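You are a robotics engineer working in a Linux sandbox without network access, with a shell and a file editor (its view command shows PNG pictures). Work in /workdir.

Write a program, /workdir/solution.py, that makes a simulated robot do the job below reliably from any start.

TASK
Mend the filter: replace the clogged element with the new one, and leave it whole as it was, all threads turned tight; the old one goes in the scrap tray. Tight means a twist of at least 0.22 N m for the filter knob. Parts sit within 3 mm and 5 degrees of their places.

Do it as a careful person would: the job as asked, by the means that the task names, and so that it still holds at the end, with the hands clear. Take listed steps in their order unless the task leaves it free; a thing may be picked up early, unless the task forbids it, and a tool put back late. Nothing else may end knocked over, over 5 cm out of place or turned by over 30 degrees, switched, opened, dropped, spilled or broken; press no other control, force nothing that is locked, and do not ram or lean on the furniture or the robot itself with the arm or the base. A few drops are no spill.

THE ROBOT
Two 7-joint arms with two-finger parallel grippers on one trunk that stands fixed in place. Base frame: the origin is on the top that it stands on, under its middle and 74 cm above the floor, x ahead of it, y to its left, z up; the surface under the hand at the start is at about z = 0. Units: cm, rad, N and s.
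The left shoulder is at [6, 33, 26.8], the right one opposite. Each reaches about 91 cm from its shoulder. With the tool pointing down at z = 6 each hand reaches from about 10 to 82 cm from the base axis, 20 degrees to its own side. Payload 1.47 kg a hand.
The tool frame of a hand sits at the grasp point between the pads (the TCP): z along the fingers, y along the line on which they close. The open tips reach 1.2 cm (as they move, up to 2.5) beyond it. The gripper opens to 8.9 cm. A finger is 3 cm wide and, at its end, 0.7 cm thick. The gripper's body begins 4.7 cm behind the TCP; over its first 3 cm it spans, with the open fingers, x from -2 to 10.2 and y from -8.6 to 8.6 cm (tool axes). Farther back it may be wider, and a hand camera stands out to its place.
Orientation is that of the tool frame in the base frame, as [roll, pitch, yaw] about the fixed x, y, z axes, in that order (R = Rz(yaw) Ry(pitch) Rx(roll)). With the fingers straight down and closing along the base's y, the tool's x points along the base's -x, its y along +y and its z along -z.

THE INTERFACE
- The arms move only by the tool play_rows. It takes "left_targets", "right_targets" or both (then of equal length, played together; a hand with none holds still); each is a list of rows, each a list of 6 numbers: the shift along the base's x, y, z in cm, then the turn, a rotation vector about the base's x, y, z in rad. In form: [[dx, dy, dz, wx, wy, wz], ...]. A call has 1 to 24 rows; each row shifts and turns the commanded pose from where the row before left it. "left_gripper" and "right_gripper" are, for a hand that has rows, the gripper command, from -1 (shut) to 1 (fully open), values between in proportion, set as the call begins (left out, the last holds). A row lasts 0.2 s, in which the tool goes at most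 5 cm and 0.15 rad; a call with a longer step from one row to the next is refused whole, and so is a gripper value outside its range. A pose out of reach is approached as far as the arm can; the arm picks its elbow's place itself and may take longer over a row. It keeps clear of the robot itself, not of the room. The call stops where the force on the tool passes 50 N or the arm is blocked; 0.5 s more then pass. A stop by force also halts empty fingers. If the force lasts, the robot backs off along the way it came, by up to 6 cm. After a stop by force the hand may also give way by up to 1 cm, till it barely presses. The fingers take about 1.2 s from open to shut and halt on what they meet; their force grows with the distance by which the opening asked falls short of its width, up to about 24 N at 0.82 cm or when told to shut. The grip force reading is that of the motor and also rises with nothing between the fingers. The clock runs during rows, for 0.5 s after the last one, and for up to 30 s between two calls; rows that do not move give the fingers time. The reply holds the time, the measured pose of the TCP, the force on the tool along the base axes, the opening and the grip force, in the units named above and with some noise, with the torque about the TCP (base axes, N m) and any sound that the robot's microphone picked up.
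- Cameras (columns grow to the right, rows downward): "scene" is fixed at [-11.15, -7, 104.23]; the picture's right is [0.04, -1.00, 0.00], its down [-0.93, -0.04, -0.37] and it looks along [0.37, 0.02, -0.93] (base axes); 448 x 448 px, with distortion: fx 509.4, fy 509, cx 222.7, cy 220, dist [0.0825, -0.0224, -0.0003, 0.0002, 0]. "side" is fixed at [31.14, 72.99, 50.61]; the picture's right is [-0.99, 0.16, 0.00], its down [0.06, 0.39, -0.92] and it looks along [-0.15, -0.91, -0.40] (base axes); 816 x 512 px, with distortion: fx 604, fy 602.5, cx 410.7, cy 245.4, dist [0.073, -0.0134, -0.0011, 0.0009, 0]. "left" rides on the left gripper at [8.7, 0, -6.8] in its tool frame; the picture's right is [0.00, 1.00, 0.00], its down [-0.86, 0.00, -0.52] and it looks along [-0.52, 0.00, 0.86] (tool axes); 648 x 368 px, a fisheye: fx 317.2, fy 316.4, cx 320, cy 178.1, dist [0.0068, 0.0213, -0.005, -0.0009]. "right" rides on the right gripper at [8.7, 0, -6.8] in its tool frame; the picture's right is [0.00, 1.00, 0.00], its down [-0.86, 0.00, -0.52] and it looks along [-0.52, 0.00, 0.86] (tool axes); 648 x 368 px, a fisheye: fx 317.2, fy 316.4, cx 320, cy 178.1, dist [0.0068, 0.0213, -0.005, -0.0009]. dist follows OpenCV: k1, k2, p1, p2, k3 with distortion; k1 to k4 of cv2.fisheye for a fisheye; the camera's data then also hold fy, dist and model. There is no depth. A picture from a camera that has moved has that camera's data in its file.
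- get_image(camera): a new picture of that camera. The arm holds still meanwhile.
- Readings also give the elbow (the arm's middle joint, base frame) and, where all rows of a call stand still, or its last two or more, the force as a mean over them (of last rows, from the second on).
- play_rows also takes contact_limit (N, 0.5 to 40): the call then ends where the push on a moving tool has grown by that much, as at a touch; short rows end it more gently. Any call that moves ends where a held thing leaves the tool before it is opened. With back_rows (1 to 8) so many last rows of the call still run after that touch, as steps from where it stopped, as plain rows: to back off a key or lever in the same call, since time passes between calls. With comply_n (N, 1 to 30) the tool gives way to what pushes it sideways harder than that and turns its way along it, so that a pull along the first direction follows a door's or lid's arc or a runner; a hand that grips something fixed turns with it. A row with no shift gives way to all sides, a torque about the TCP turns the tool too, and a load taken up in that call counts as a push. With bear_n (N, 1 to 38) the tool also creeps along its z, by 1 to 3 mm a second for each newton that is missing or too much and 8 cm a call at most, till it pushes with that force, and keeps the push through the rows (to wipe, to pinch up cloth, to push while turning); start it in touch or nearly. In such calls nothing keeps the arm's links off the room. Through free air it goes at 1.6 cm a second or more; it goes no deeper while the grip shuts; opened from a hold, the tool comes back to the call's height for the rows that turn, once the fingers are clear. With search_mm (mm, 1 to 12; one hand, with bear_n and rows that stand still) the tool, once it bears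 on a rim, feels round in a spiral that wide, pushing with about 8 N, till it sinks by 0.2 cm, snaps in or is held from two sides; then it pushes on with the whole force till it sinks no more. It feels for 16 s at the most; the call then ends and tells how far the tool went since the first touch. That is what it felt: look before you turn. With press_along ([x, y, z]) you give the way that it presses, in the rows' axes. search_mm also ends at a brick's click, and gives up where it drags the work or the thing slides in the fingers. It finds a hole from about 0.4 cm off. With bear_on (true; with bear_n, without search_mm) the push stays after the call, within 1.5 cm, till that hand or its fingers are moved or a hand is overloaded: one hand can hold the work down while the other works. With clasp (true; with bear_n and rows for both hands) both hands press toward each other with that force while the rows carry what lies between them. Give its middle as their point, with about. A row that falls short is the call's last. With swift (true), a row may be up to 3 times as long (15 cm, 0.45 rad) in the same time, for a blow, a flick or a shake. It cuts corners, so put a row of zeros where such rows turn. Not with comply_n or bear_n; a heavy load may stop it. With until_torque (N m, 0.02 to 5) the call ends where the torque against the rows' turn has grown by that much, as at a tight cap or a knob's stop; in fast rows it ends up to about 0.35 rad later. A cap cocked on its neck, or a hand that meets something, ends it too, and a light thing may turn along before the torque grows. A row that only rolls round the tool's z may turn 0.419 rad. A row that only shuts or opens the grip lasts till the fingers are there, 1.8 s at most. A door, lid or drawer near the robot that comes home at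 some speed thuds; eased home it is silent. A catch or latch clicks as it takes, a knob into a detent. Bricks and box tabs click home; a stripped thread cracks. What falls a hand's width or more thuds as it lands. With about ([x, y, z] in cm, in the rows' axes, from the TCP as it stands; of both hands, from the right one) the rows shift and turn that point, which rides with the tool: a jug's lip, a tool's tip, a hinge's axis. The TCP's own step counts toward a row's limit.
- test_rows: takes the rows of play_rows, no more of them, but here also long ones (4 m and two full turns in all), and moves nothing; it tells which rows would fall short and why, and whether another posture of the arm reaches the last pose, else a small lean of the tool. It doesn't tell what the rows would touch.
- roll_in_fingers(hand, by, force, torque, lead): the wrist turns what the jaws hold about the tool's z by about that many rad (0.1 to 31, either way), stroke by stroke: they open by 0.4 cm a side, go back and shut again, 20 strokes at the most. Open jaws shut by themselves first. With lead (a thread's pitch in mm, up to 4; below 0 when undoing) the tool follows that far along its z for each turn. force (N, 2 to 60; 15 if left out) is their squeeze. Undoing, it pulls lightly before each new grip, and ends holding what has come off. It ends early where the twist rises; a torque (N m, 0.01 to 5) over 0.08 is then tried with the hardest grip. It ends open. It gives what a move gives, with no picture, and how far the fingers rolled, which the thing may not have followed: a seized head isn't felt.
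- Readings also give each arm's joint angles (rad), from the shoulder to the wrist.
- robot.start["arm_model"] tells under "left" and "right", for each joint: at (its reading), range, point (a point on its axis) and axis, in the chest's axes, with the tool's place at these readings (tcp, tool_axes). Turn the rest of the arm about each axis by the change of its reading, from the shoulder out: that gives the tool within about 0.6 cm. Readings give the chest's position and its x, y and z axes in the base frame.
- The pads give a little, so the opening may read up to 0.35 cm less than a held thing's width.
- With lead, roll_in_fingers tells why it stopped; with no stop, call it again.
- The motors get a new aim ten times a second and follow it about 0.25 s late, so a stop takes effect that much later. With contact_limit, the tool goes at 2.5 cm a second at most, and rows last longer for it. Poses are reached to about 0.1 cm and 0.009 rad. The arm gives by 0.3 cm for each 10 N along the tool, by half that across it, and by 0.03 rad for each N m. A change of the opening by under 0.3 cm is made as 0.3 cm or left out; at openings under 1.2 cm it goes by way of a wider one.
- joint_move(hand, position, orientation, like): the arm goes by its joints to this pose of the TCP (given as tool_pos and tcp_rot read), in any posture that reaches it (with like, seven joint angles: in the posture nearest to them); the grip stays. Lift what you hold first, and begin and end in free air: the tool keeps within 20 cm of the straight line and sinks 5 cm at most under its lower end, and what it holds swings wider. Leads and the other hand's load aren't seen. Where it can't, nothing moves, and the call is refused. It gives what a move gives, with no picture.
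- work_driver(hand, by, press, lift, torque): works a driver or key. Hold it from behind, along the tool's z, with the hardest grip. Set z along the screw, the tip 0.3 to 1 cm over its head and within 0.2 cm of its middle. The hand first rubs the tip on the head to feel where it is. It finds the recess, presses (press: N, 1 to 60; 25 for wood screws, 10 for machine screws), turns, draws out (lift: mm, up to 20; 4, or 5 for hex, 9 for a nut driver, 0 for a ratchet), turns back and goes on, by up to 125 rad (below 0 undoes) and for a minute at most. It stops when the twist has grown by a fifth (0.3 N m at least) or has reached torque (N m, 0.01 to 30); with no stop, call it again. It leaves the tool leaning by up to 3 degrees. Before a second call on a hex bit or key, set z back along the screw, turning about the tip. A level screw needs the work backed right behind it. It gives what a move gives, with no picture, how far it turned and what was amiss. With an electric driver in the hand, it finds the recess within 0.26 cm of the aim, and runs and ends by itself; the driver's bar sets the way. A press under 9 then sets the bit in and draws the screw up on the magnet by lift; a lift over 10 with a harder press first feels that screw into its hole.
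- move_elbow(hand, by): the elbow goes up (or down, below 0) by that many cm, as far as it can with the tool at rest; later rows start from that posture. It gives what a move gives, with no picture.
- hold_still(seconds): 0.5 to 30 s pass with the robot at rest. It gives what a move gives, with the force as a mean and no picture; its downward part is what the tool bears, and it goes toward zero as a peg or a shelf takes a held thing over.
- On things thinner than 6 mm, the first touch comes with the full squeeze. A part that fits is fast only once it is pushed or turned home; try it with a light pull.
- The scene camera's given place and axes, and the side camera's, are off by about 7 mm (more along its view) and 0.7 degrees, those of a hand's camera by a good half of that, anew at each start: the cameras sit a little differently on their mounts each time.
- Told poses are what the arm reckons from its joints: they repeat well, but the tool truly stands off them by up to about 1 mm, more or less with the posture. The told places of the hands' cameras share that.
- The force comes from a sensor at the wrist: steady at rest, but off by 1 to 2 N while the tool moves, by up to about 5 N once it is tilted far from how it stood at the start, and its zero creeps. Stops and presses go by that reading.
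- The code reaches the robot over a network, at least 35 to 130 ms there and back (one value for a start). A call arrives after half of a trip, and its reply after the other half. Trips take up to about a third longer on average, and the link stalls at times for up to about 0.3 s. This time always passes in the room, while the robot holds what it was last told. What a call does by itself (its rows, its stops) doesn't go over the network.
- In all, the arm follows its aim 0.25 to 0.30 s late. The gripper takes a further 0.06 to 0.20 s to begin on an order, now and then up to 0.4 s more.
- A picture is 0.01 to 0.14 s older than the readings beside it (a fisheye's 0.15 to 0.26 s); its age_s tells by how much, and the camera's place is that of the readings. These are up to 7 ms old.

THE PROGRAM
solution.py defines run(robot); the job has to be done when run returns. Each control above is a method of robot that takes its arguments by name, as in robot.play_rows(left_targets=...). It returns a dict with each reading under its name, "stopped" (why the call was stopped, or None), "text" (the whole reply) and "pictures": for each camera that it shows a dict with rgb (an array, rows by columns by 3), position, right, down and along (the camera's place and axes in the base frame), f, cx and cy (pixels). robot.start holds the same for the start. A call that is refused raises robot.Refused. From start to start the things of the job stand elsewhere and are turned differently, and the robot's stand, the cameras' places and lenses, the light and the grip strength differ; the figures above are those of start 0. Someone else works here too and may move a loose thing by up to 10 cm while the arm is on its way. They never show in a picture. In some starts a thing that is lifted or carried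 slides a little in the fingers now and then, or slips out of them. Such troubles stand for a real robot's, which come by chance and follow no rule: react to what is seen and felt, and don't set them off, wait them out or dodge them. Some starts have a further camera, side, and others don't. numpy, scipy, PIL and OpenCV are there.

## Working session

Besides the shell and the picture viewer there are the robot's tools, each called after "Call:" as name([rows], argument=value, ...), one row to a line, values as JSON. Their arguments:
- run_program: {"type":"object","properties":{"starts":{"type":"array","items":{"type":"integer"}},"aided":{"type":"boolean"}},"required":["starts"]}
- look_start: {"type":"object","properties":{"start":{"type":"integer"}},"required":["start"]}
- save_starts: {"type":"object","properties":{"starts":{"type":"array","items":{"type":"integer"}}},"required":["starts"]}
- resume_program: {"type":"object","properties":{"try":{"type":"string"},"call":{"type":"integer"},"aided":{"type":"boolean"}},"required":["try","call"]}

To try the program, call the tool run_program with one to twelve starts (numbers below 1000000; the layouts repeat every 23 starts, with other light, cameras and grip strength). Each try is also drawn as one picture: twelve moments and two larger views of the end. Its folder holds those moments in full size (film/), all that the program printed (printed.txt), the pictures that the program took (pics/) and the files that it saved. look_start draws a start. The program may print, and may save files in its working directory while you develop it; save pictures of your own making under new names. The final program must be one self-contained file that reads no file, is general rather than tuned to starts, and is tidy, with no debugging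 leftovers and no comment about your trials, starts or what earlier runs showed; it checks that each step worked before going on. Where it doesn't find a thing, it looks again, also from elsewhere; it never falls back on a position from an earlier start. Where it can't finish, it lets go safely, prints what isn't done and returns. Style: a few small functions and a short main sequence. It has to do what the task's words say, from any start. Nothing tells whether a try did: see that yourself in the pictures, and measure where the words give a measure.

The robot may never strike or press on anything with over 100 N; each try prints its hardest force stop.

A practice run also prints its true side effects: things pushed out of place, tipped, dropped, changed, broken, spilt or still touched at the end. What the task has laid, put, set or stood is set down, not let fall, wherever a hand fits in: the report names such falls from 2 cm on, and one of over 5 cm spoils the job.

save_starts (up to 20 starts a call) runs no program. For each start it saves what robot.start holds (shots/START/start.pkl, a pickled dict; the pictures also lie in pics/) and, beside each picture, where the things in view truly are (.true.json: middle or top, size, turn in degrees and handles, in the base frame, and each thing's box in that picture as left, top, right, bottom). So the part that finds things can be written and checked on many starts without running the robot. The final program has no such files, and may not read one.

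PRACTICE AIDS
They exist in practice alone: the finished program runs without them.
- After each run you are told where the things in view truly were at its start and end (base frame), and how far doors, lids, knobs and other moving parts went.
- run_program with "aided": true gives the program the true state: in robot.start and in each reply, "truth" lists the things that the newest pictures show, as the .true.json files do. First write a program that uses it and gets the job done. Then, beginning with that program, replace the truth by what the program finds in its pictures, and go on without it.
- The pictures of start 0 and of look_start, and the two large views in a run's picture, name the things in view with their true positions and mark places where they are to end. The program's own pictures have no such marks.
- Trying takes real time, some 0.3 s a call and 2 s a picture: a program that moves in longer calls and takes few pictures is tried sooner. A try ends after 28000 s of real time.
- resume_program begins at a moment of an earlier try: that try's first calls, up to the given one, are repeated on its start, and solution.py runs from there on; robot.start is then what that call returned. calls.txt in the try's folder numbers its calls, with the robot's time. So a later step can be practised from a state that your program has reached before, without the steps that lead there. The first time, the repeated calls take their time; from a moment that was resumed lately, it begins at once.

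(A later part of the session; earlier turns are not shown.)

View /workdir/v/scenes0.png

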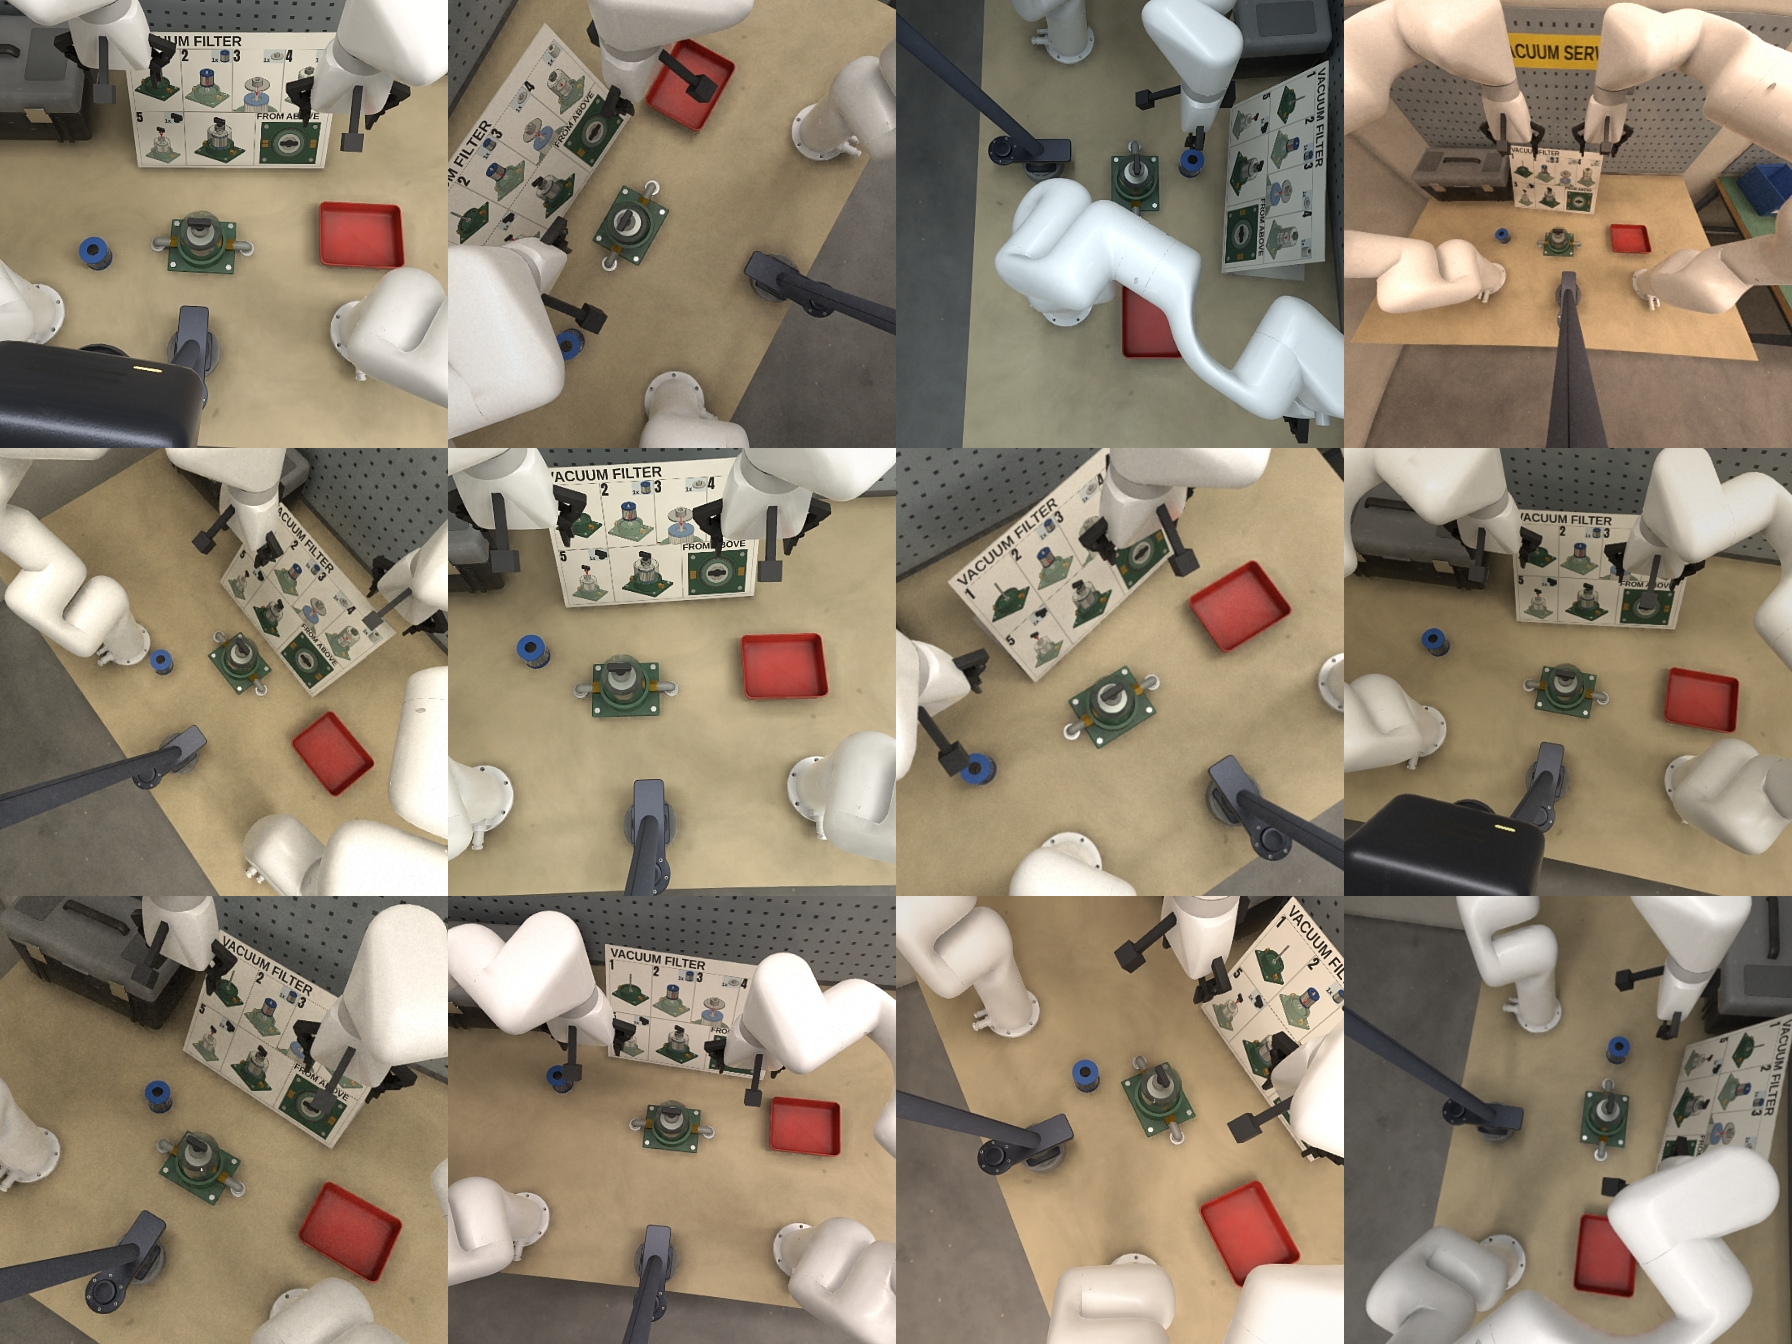

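View /workdir/v/scenes1.png

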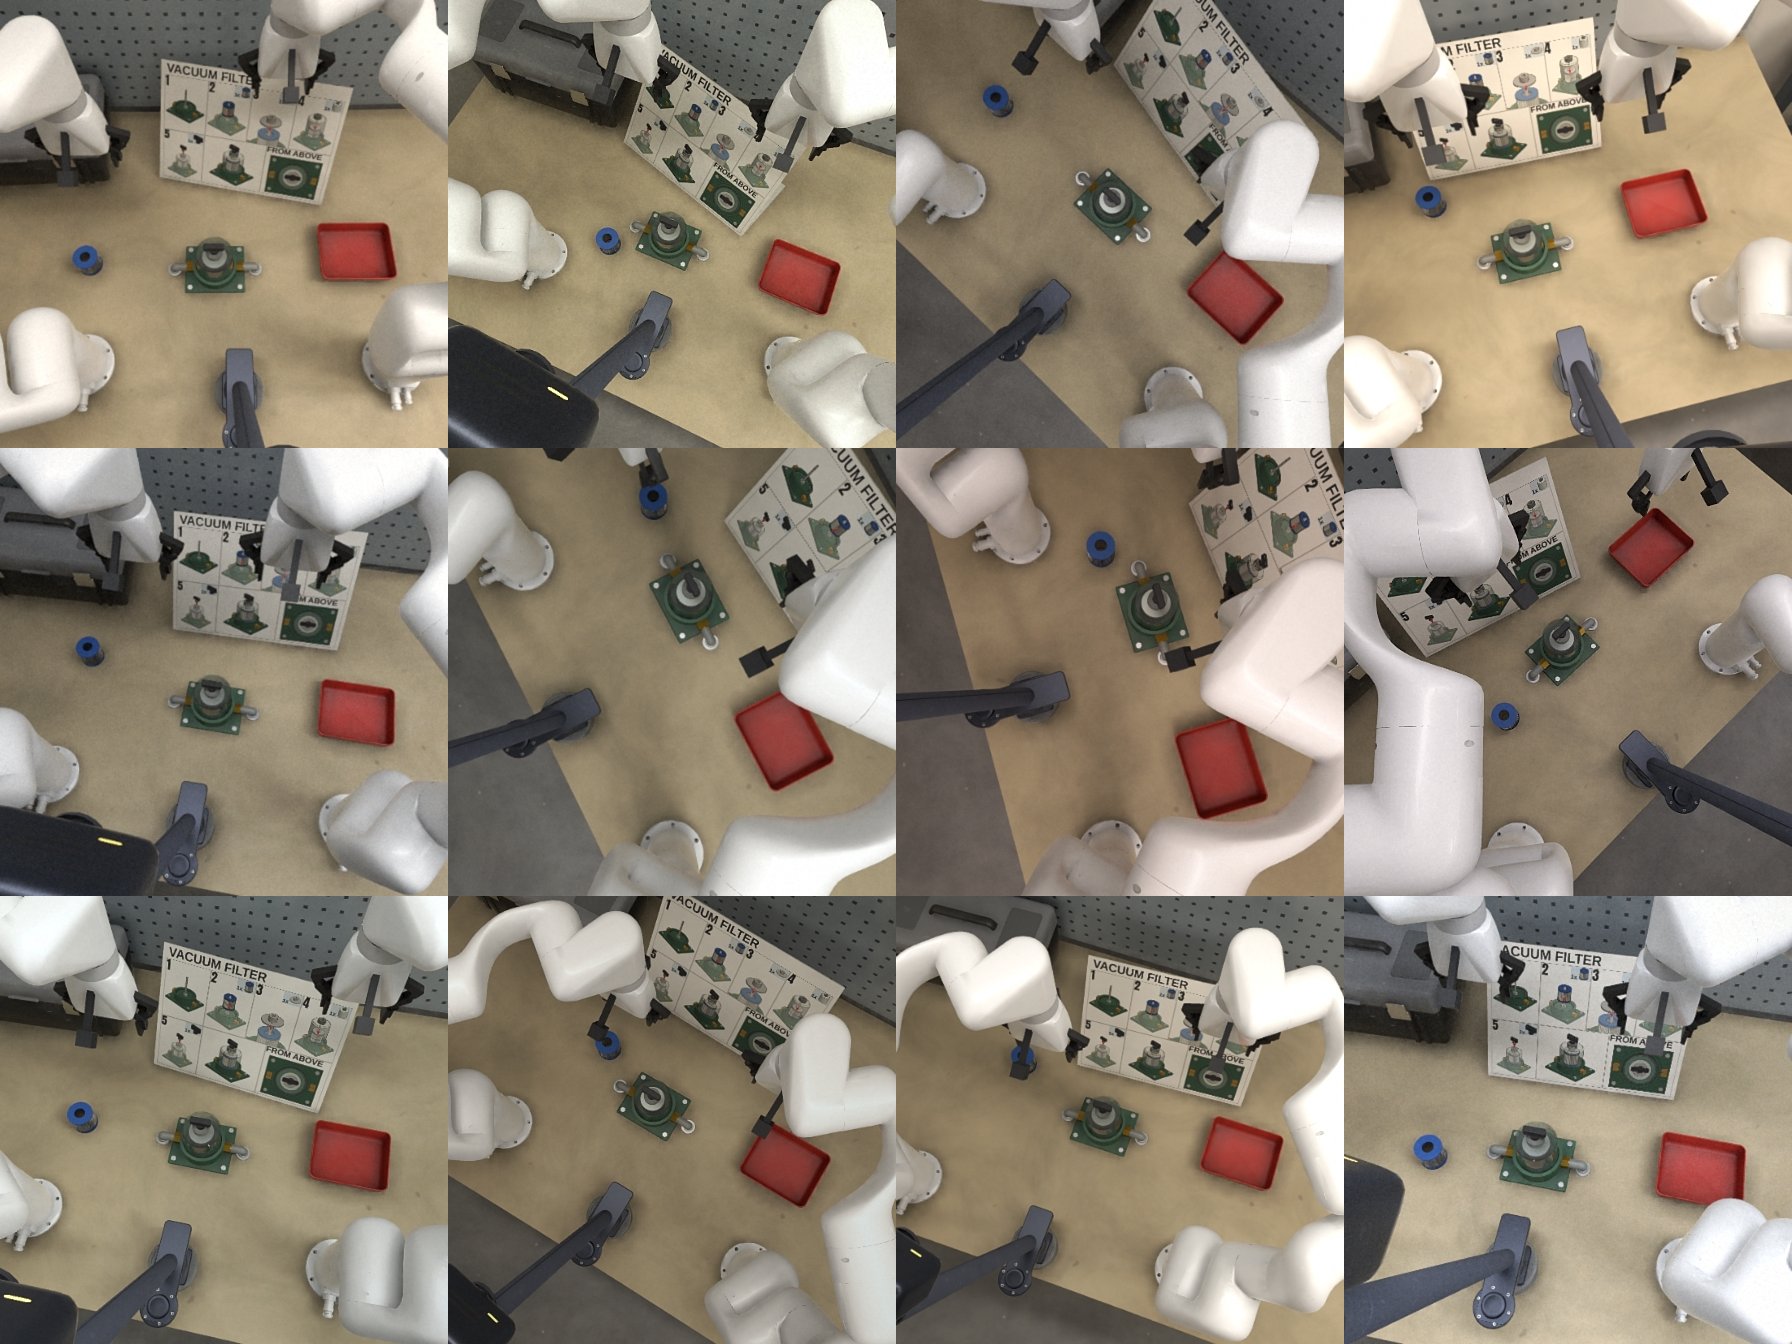

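```bash
cd /workdir; python3 -c "
from PIL import Image
im=Image.open('shots/0/pics/000_side.png').crop((320,230,500,500)).resize((900,1350),Image.LANCZOS); im.save('v/a.png')
im=Image.open('shots/0/pics/000_left.png').rotate(180).crop((260,30,630,300)).resize((1480,1080),Image.LANCZOS); im.save('v/b.png')
W=Image.new('RGB',(816*2,512*3))
for i in range(6):
    W.paste(Image.open(f'shots/{i+1}/pics/000_side.png'),(816*(i%2),512*(i//2)))
W.save('v/c.png')
"
```

```text
(no output)
```

View /workdir/v/a.png

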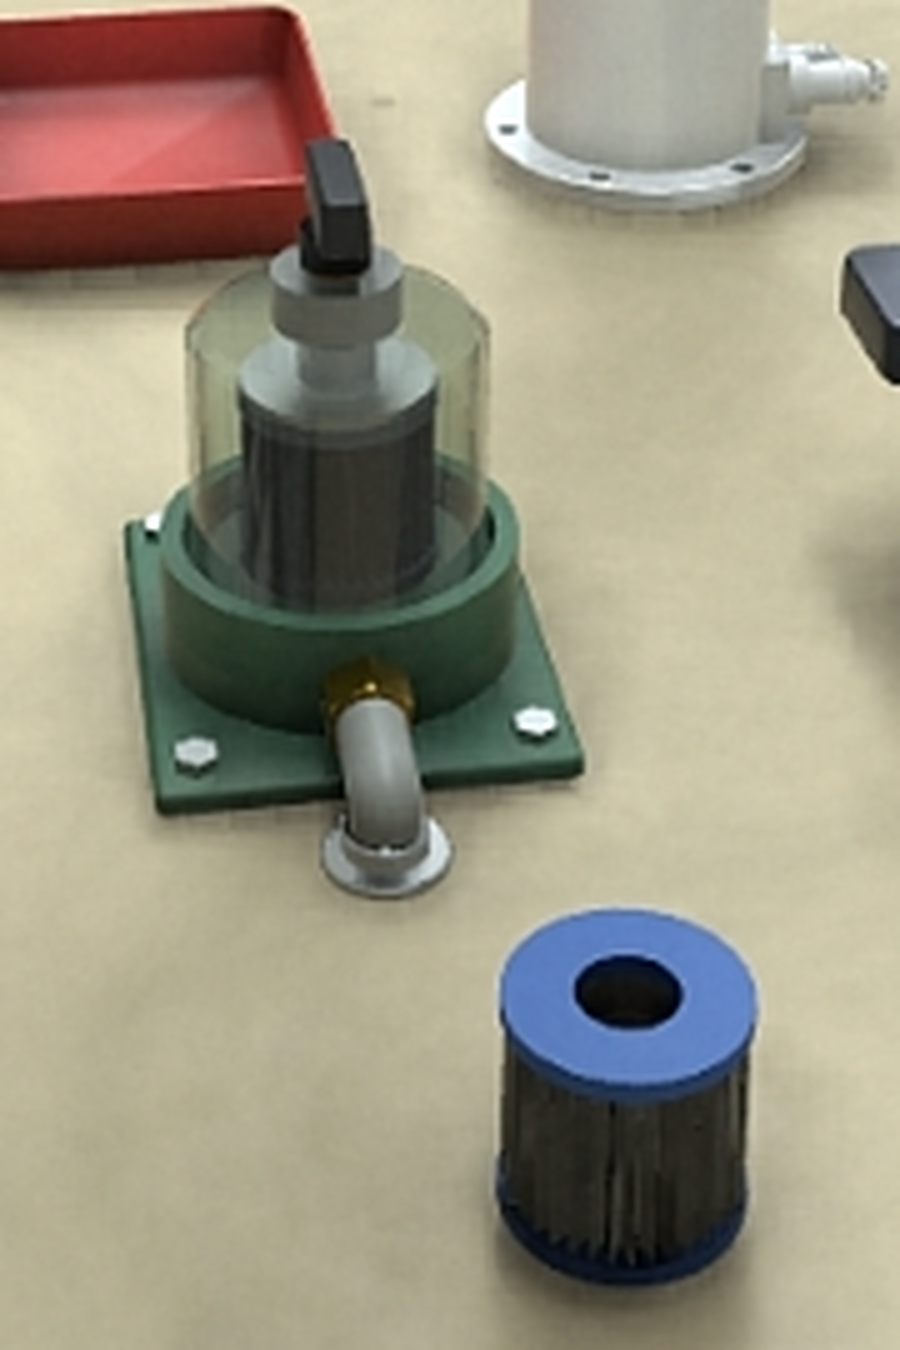

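View /workdir/v/b.png

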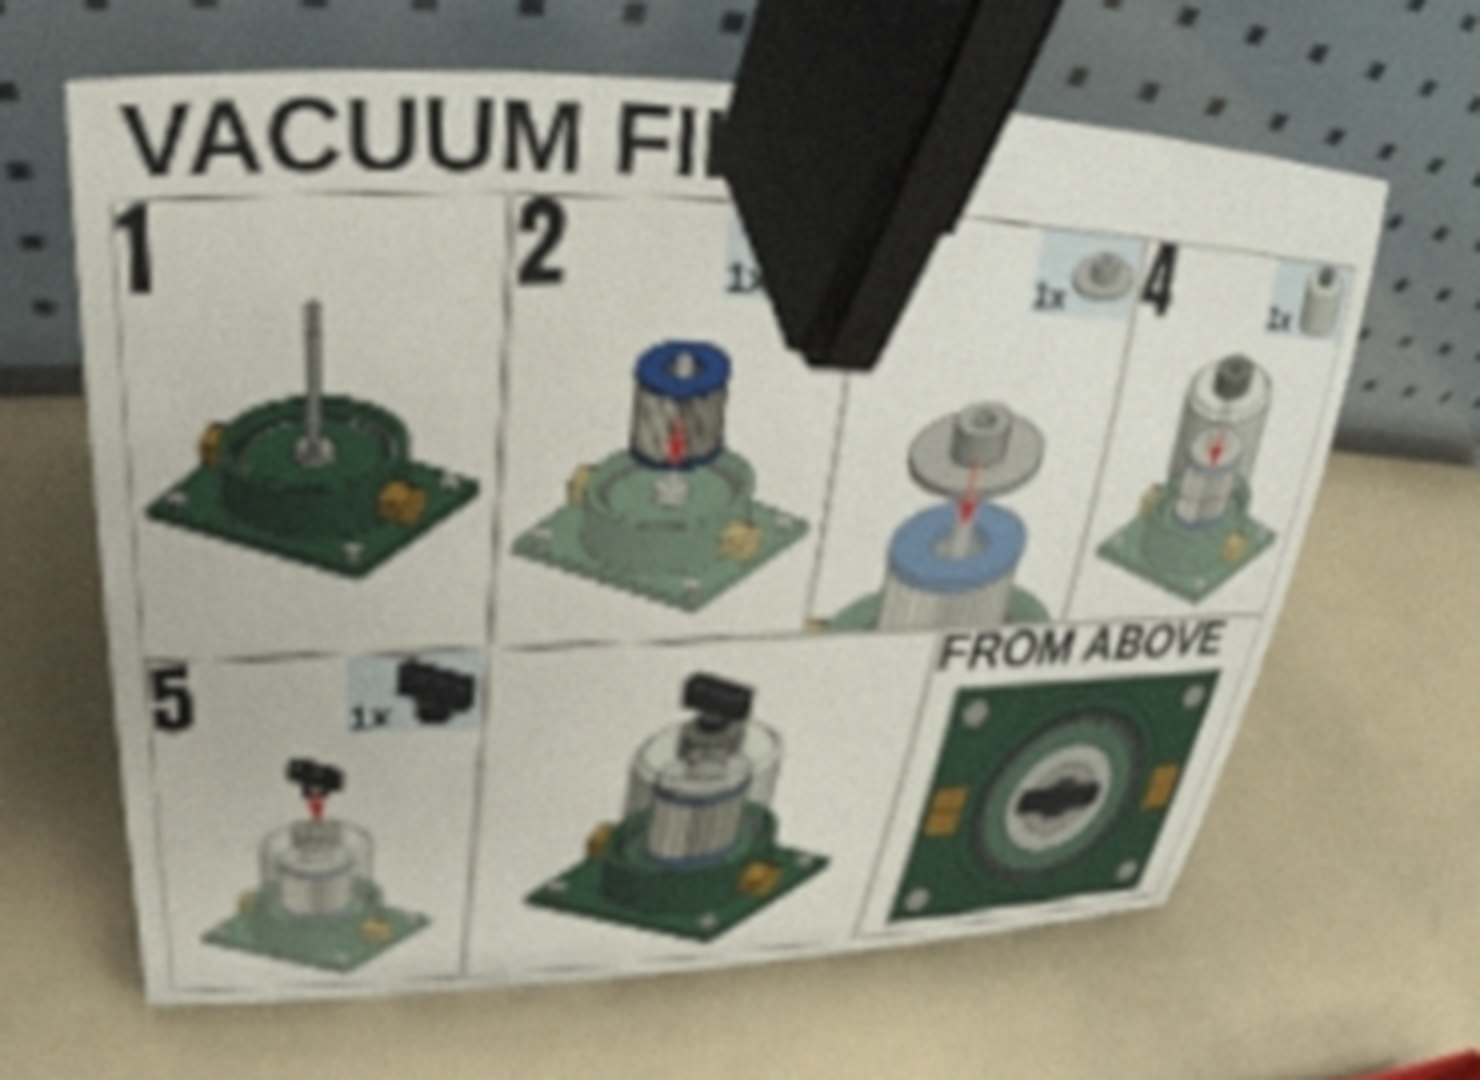

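View /workdir/v/c.png

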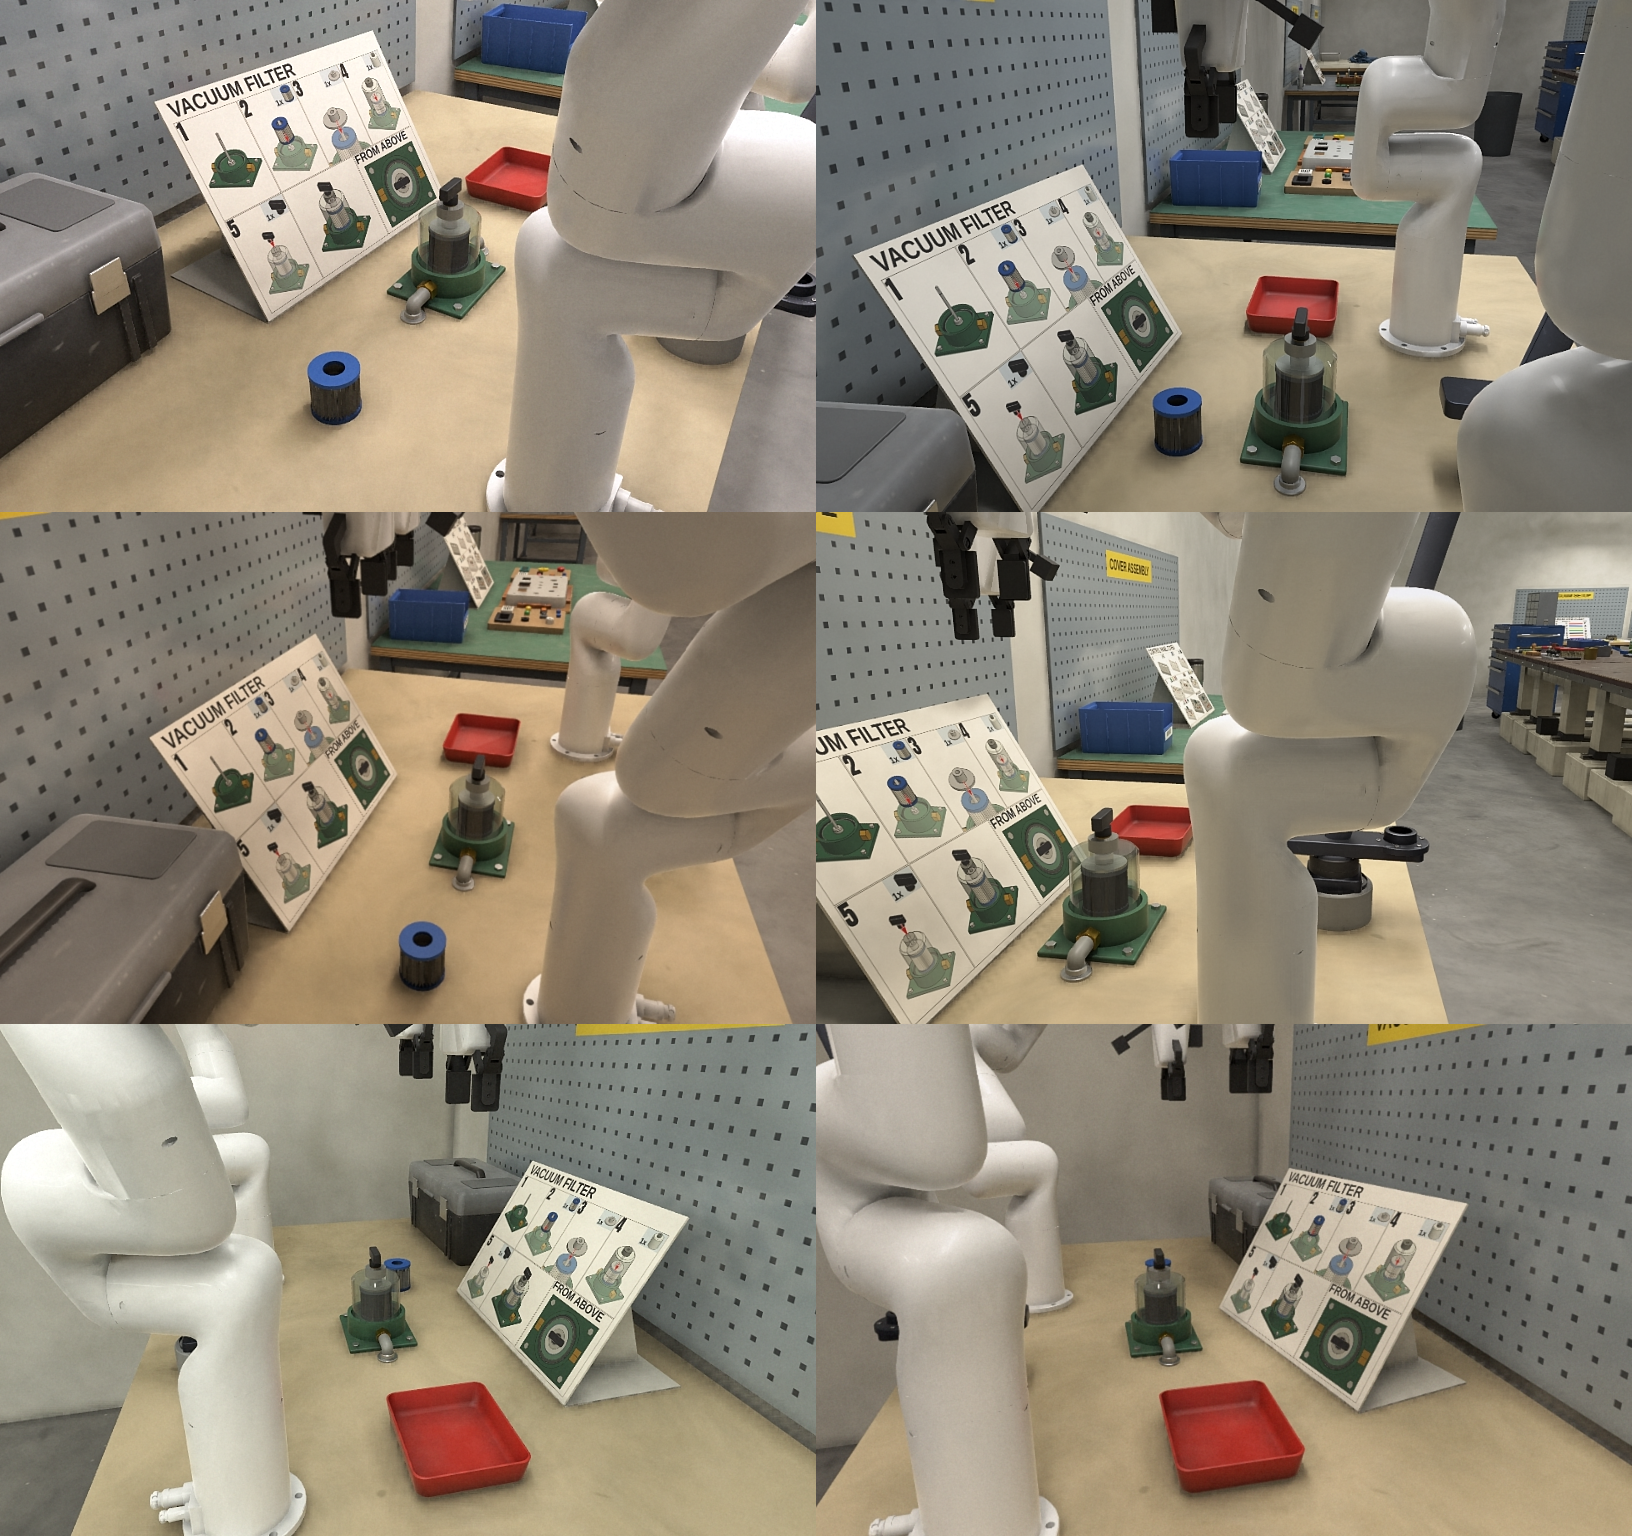

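```bash
cd /workdir; mkdir -p dev; cat > dev/lib0.py <<'E'
import numpy as np, math, json
from scipy.spatial.transform import Rotation as Rot
def down(yaw): return Rot.from_euler('xyz',[np.pi,0,np.pi+yaw])
class Arm:
    def __init__(s,bot,side):
        s.bot,s.side=bot,side; s.yaw=None; s._unwrap()
    def get(s,k): return np.array(s.bot.last[s.side+'_'+k])
    @property
    def pos(s): return s.get('tool_pos')
    @property
    def rot(s): return Rot.from_euler('xyz',s.get('tcp_rot'))
    def _unwrap(s):
        y=s.get('tcp_rot')[2]-np.pi
        ref=s.yaw or 0.0
        s.yaw=ref+(y-ref+np.pi)%(2*np.pi)-np.pi
    def rows(s,rows,grip=None,**k):
        a={s.side+'_targets':[list(map(float,r)) for r in rows]}
        if grip is not None: a[s.side+'_gripper']=float(grip)
        s.yaw+=sum(r[5] for r in rows)
        r=s.bot.call('play_rows',**a,**k); s._unwrap(); return r
    def go(s,p,yaw=None,step=3.5,grip=None,**k):
        yaw=s.yaw if yaw is None else yaw
        for _ in range(5):
            d=np.array(p,float)-s.pos; dy=yaw-s.yaw
            tilt=(down(s.yaw)*s.rot.inv()).as_rotvec()
            n=max(1,math.ceil(np.linalg.norm(d)/step),math.ceil(abs(dy)/0.14))
            m=min(n,24)
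            rows=[[*(d/n),0,0,dy/n] for _ in range(m)]
            rows[0][3:5]=tilt[:2]
            r=s.rows(rows,grip,**k)
            if m==n or r['stopped']: return r
    def grip(s,g,n=1): return s.rows([[0]*6]*n,g)
    def show(s,tag=''):
        print(tag,'t',s.bot.last['t'],s.side,'pos',s.pos,'rot',s.get('tcp_rot'),'F',s.get('force'),'T',s.get('torque'),'open',s.get('opening'),'gf',s.get('gripper_force'),'j7',s.get('joint angles')[6],'stop',s.bot.last['stopped'])
class Bot:
    def __init__(s,robot):
        s.robot=robot; s.last=dict(robot.start); s.truth={}; s._t(robot.start)
        s.L,s.R=Arm(s,'left'),Arm(s,'right')
    def _t(s,r):
        t=r.get('truth')
        if t:
            for x in (t['things'] if isinstance(t,dict) else t): s.truth[x['name']]=x
    def call(s,name,**k):
        r=getattr(s.robot,name)(**k); s.last.update(r); s._t(r)
        extra=[l for l in r['text'].split('\n') if not l.startswith(('t:','left_','right_','chest'))]
        if extra: print('   >>',name,extra)
        return r
    def pic(s,c): return s.call('get_image',camera=c)['pictures'][c]
    def tr(s,n):
        x=s.truth[n]; return n,x.get('centre'),x.get('yaw'),x.get('tilt')
E
cat dev/lib0.py > solution.py; cat >> solution.py <<'E'
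def run(robot):
    print(type(robot.start['truth']), [m for m in dir(robot) if not m.startswith('_')])
    b=Bot(robot); L,R=b.L,b.R
    c=np.array(b.truth['filter knob']['centre'][:2])
    L.go([30,38,35],0); L.show()
    r=R.go([*c,30],0); R.show(); print(r.keys(), r['pictures'].keys()); print(r['text'])
    for yaw in (0,-np.pi/2,-np.pi,-1.5*np.pi):
        R.go([*c,19],yaw); R.show(); b.pic('right')
    R.go([*c,19],-np.pi*1.5)
    R.go([*c,15.0],-np.pi*1.5,grip=0.4); R.show(); b.pic('right'); b.pic('side')
    R.grip(-1); R.show('shut'); b.pic('right'); b.pic('side')
    for k in range(3):
        for j in range(4):
            R.rows([[0,0,0.0,0,0,np.pi/24]]*6+[[0]*6]*2); R.show('turn')
        b.pic('right'); print(b.tr('filter knob'))
        R.grip(0.4); R.show('open')
        R.rows([[0,0,0,0,0,-np.pi/8]]*8); R.show('back')
        R.grip(-1); R.show('shut')
E
```

```text
(no output)
```

Call:
run_program(starts=[0], aided=true)

```text
start 0: the program ran to its end; ended at 64 s after 41 calls; force stops 0; side effects: lf knob is still touched; picture: runs/003_start0/film.png
truly, at the start (base frame, cm): new element middle [18.7, 21.7, 2.8], turned -18.0 degrees; hold-down plate middle [22.3, 0.0, 9.7], turned -90.0 degrees; filter hood middle [22.3, 0.0, 7.9], turned -90.0 degrees; filter knob middle [22.3, 0.0, 14.0], turned -90.0 degrees; clogged element middle [22.3, 0.0, 6.2], turned -90.0 degrees; tray top [25.8, -33.0, 0.4], turned -90.0 degrees; leaflet middle [50.8, -4.7, 13.3], turned -87.0 degrees; scrap tray middle [25.8, -33.0, 1.8], turned -90.0 degrees; tool box lid middle [55.2, 47.0, 16.7], turned to -0.0 degrees (shut 0.0, open 105.0)
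truly, at the end (base frame, cm): new element middle [18.7, 21.7, 2.8], turned -18.0 degrees; hold-down plate middle [22.3, 0.0, 9.7], turned -90.0 degrees; filter hood middle [22.2, 0.1, 7.9], turned -90.0 degrees; filter knob middle [22.3, 0.0, 14.1], turned 91.0 degrees; clogged element middle [22.3, 0.0, 6.2], turned -90.0 degrees; tray top [25.8, -33.0, 0.4], turned -90.0 degrees; leaflet middle [50.8, -4.7, 13.3], turned -87.0 degrees; tool box lid middle [55.2, 47.0, 16.7], turned to -0.0 degrees (shut 0.0, open 105.0); scrap tray middle [25.8, -33.0, 1.8], turned -90.0 degrees; tool box middle [55.3, 47.0, 6.2], turned -87.0 degrees
truly, parts that move: tool box lid turns from 0 (shut) to 105 (open) degrees: -0 at the start, -0 to -0 on the way, -0 at the end
 joints allow a turn about the tool's z of: [4.363, -2.618]"]
open t 45.9 right pos [ 2.225e+01 -1.000e-02  1.495e+01] rot [3.138e+00 2.000e-03 1.569e+00] F [-0.1 -0.1 -0.2] T [ 0.01 -0.01  0.  ] open 6.16 gf 0.1 j7 -0.504 stop None
   >> play_rows ["right joints allow a turn about the tool's z of: [1.222, -5.76]"]
back t 48.1 right pos [22.26 -0.04 14.94] rot [ 3.136e+00  2.000e-03 -1.571e+00] F [ 0.1 -0.2  0. ] T [0.03 0.01 0.  ] open 6.16 gf 0.1 j7 2.52 stop None
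   >> play_rows ["right joints allow a turn about the tool's z of: [1.222, -5.76]"]
shut t 49.7 right pos [22.24 -0.03 14.97] rot [ 3.136e+00  2.000e-03 -1.569e+00] F [-1.5 -0.1  0.5] T [-0.01 -0.01  0.01] open 2.0 gf 24.0 j7 2.519 stop None
   >> play_rows ["right joints allow a turn about the tool's z of: [1.92, -5.061]"]
turn t 51.9 right pos [ 2.225e+01 -2.000e-02  1.498e+01] rot [ 3.136e+00  2.000e-03 -7.870e-01] F [-0.2 -0.1  0.3] T [0.02 0.04 0.03] open 2.0 gf 23.8 j7 1.77 stop None
   >> play_rows ["right joints allow a turn about the tool's z of: [2.094, -4.189]"]
turn t 54.2 right pos [ 2.226e+01 -1.000e-02  1.499e+01] rot [ 3.135e+00  3.000e-03 -3.000e-03] F [ 0.2 -0.4  0.3] T [0.07 0.04 0.04] open 2.0 gf 23.7 j7 1.028 stop None
   >> play_rows ["right joints allow a turn about the tool's z of: [3.491, -3.491]"]
turn t 56.4 right pos [22.25  0.   15.01] rot [3.136 0.005 0.785] F [ 0.2 -0.1  0.1] T [0.02 0.03 0.04] open 2.0 gf 24.3 j7 0.265 stop None
   >> play_rows ["right joints allow a turn about the tool's z of: [4.363, -2.618]"]
turn t 58.6 right pos [ 2.224e+01 -1.000e-02  1.502e+01] rot [3.140e+00 2.000e-03 1.574e+00] F [-0.1 -1.4  2.5] T [0.01 0.08 0.02] open 2.0 gf 24.4 j7 -0.504 stop None
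   >> get_image ['taken']
('filter knob', [22.3, 0.0, 14.1], 91.0, 0)
   >> play_rows ["right joints allow a turn about the tool's z of: [4.363, -2.618]"]
open t 60.4 right pos [2.225e+01 1.000e-02 1.496e+01] rot [3.14  0.    1.576] F [ 0.1 -0.2  0. ] T [0.01 0.02 0.  ] open 6.24 gf 0.1 j7 -0.508 stop None
   >> play_rows ["right joints allow a turn about the tool's z of: [1.222, -5.76]"]
back t 62.6 right pos [ 2.225e+01 -2.000e-02  1.497e+01] rot [ 3.140e+00 -2.000e-03 -1.571e+00] F [ 0.1 -0.2  0. ] T [0.03 0.01 0.  ] open 6.24 gf 0.0 j7 2.536 stop None
   >> play_rows ["right joints allow a turn about the tool's z of: [1.222, -5.76]"]
shut t 64.2 right pos [22.24 -0.03 14.98] rot [ 3.140e+00 -2.000e-03 -1.569e+00] F [-1.5 -0.6  0.3] T [0.   0.03 0.  ] open 2.0 gf 24.3 j7 2.532 stop None
```

```bash
cd /workdir; ls runs/003_start0 runs/003_start0/pics; cat runs/003_start0/printed.txt | grep -v "joints allow" | cut -c1-260| head -60; head -5 runs/003_start0/calls.txt
```

```text
runs/003_start0:
calls.txt
film
film.png
pics
printed.txt
solution.py

runs/003_start0/pics:
000_left.json
000_left.png
000_right.json
000_right.png
000_scene.json
000_scene.png
000_side.json
000_side.png
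005_right.json
005_right.png
007_right.json
007_right.png
010_right.json
010_right.png
012_right.json
012_right.png
016_right.json
016_right.png
017_side.json
017_side.png
019_right.json
019_right.png
020_side.json
020_side.png
026_right.json
026_right.png
037_right.json
037_right.png
047_right.json
047_right.png
<class 'list'> ['Refused', 'start']
 t 3.0 left pos [30.04 37.93 35.03] rot [ 3.141  0.    -3.14 ] F [ 0.1 -0.1  0. ] T [0.02 0.02 0.01] open 8.88 gf 0.1 j7 -2.833 stop None
 t 5.2 right pos [22.29  0.04 29.96] rot [-3.14e+00  2.00e-03 -3.14e+00] F [ 0.2 -0.3 -0.1] T [0.05 0.03 0.01] open 8.88 gf 0.0 j7 -2.002 stop None
t: 5.2
left_tool_pos: [30.03, 37.93, 35.02]
left_tcp_rot: [3.141, 0.0, -3.14]
left_force: [0.1, -0.1, 0.3]
left_torque: [0.02, 0.02, -0.01]
left_opening: 8.88
left_gripper_force: 0.1
left_joint angles: [0.642, -0.946, -0.459, 2.313, -0.372, 1.712, -2.833]
left_elbow: [-9.49, 47.39, 47.7]
right_tool_pos: [22.29, 0.04, 29.96]
right_tcp_rot: [-3.14, 0.002, -3.14]
right_force: [0.2, -0.3, -0.1]
right_torque: [0.05, 0.03, 0.01]
right_opening: 8.88
right_gripper_force: 0.0
right_joint angles: [1.206, -0.377, -0.079, 2.206, -0.031, 1.311, -2.002]
right_elbow: [4.31, -38.69, 56.01]
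chest position: [-0.01, -0.0, 26.8]
chest axes: [[1.0, 0.0, 0.0], [0.0, 1.0, 0.0], [0.0, 0.0, 1.0]]
 t 6.6 right pos [2.235e+01 1.000e-02 1.897e+01] rot [ 3.142  0.    -3.138] F [ 0.1 -0.1  0. ] T [0.02 0.02 0.01] open 8.88 gf 0.1 j7 -2.012 stop None
   >> get_image ['taken']
 t 9.8 right pos [22.28 -0.04 19.01] rot [3.138 0.    1.566] F [ 0.   0.  -0.4] T [0.   0.01 0.  ] open 8.88 gf 0.0 j7 -0.482 stop None
   >> get_image ['taken']
 t 12.9 right pos [22.31 -0.04 18.96] rot [-3.14e+00  0.00e+00 -2.00e-03] F [-0.1 -0.2 -0.1] T [ 0.03 -0.01  0.01] open 8.88 gf 0.0 j7 1.012 stop None
   >> get_image ['taken']
 t 16.1 right pos [22.32 -0.03 18.96] rot [-3.140e+00 -2.000e-03 -1.571e+00] F [ 0.1  0.  -0.1] T [ 0.    0.02 -0.01] open 8.88 gf 0.0 j7 2.515 stop None
   >> get_image ['taken']
 t 18.2 right pos [ 2.222e+01 -2.000e-02  1.492e+01] rot [ 3.134e+00 -2.000e-03 -1.569e+00] F [-0.2 -0.2 -0.1] T [ 0.02 -0.02  0.01] open 6.21 gf 0.0 j7 2.525 stop None
   >> get_image ['taken']
   >> get_image ['taken']
shut t 20.1 right pos [ 2.226e+01 -1.000e-02  1.496e+01] rot [ 3.136  0.    -1.569] F [ 0.4 -0.2 -0.1] T [0.03 0.03 0.  ] open 2.0 gf 23.7 j7 2.525 stop None
   >> get_image ['taken']
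   >> get_image ['taken']
turn t 22.7 right pos [ 2.225e+01 -1.000e-02  1.499e+01] rot [ 3.135e+00  2.000e-03 -7.830e-01] F [ 0.5 -0.1  0.3] T [0.01 0.04 0.04] open 2.0 gf 23.9 j7 1.773 stop None
turn t 24.9 right pos [ 2.225e+01 -1.000e-02  1.500e+01] rot [3.137e+00 4.000e-03 2.000e-03] F [ 0.   0.1 -0.2] T [0.03 0.01 0.04] open 2.0 gf 24.1 j7 1.016 stop None
turn t 27.1 right pos [22.24  0.   15.02] rot [3.137 0.005 0.787] F [ 0.2 -0.1 -0.1] T [0.03 0.04 0.04] open 2.0 gf 24.2 j7 0.258 stop None
turn t 29.4 right pos [22.23  0.   15.03] rot [3.138 0.007 1.577] F [-0.6 -1.3  2.6] T [-0.01  0.04 -0.03] open 2.0 gf 23.9 j7 -0.51 stop None
   >> get_image ['taken']
('filter knob', [22.3, 0.0, 14.0], 90.0, 0)
open t 31.3 right pos [2.225e+01 1.000e-02 1.496e+01] rot [3.138e+00 2.000e-03 1.574e+00] F [-0.2  0.  -0.2] T [ 0.   -0.02  0.  ] open 6.21 gf 0.1 j7 -0.511 stop None
back t 33.5 right pos [22.27 -0.03 14.94] rot [ 3.138  0.    -1.573] F [-0.1 -0.2 -0.1] T [ 0.03 -0.01  0.  ] open 6.21 gf 0.1 j7 2.529 stop None
shut t 35.2 right pos [ 2.224e+01 -1.000e-02  1.496e+01] rot [ 3.138  0.    -1.571] F [-1.8  0.7  0.7] T [-0.04  0.02 -0.01] open 2.0 gf 23.7 j7 2.527 stop None
turn t 37.4 right pos [ 2.224e+01 -1.000e-02  1.498e+01] rot [ 3.136  0.    -0.786] F [0.  0.3 0. ] T [0.03 0.03 0.02] open 2.0 gf 24.2 j7 1.775 stop None
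turn t 39.6 right pos [ 2.223e+01 -1.000e-02  1.499e+01] rot [ 3.136e+00  2.000e-03 -2.000e-03] F [ 0.2  0.5 -0.1] T [0.   0.03 0.04] open 2.0 gf 24.0 j7 1.019 stop None
turn t 41.9 right pos [ 2.223e+01 -1.000e-02  1.501e+01] rot [3.136e+00 3.000e-03 7.840e-01] F [-0.1 -0.3  0.3] T [0.04 0.01 0.01] open 2.0 gf 24.5 j7 0.26 stop None
turn t 44.1 right pos [ 2.223e+01 -2.000e-02  1.502e+01] rot [3.138e+00 3.000e-03 1.574e+00] F [-0.5 -1.2  2.5] T [-0.02  0.02  0.01] open 2.0 gf 23.8 j7 -0.51 stop None
   >> get_image ['taken']
('filter knob', [22.3, 0.0, 14.1], -89.0, 0)
open t 45.9 right pos [ 2.225e+01 -1.000e-02  1.495e+01] rot [3.138e+00 2.000e-03 1.569e+00] F [-0.1 -0.1 -0.2] T [ 0.01 -0.01  0.  ] open 6.16 gf 0.1 j7 -0.504 stop None
back t 48.1 right pos [22.26 -0.04 14.94] rot [ 3.136e+00  2.000e-03 -1.571e+00] F [ 0.1 -0.2  0. ] T [0.03 0.01 0.  ] open 6.16 gf 0.1 j7 2.52 stop None
shut t 49.7 right pos [22.24 -0.03 14.97] rot [ 3.136e+00  2.000e-03 -1.569e+00] F [-1.5 -0.1  0.5] T [-0.01 -0.01  0.01] open 2.0 gf 24.0 j7 2.519 stop None
turn t 51.9 right pos [ 2.225e+01 -2.000e-02  1.498e+01] rot [ 3.136e+00  2.000e-03 -7.870e-01] F [-0.2 -0.1  0.3] T [0.02 0.04 0.03] open 2.0 gf 23.8 j7 1.77 stop None
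turn t 54.2 right pos [ 2.226e+01 -1.000e-02  1.499e+01] rot [ 3.135e+00  3.000e-03 -3.000e-03] F [ 0.2 -0.4  0.3] T [0.07 0.04 0.04] open 2.0 gf 23.7 j7 1.028 stop None
turn t 56.4 right pos [22.25  0.   15.01] rot [3.136 0.005 0.785] F [ 0.2 -0.1  0.1] T [0.02 0.03 0.04] open 2.0 gf 24.3 j7 0.265 stop None
turn t 58.6 right pos [ 2.224e+01 -1.000e-02  1.502e+01] rot [3.140e+00 2.000e-03 1.574e+00] F [-0.1 -1.4  2.5] T [0.01 0.08 0.02] open 2.0 gf 24.4 j7 -0.504 stop None
   >> get_image ['taken']
('filter knob', [22.3, 0.0, 14.1], 91.0, 0)
1 3.0 s play_rows
2 5.2 s play_rows
3 6.6 s play_rows
4 6.7 s get_image
5 9.8 s play_rows
```

```bash
cd /workdir; cat > dev/mont.py <<'E'
import sys
from PIL import Image, ImageDraw
# usage: mont.py out cols scale files...  (file may be path@l,t,r,b)
out,cols,sc=sys.argv[1],int(sys.argv[2]),float(sys.argv[3])
ims=[]
for f in sys.argv[4:]:
    p,_,c=f.partition('@'); im=Image.open(p).convert('RGB')
    if c: im=im.crop(tuple(map(int,c.split(','))))
    im=im.resize((int(im.width*sc),int(im.height*sc)),Image.LANCZOS)
    ImageDraw.Draw(im).text((2,2),'/'.join(p.split('/')[-3::2]),fill=(255,255,0)); ims.append(im)
w=max(i.width for i in ims);h=max(i.height for i in ims)
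W=Image.new('RGB',(w*cols,h*((len(ims)+cols-1)//cols)))
for k,i in enumerate(ims): W.paste(i,(w*(k%cols),h*(k//cols)))
W.save(out)
E
P=runs/003_start0/pics; python3 dev/mont.py v/a.png 2 1.3 $P/005_right.png $P/007_right.png $P/010_right.png $P/012_right.png $P/016_right.png $P/019_right.png
```

```text
(no output)
```

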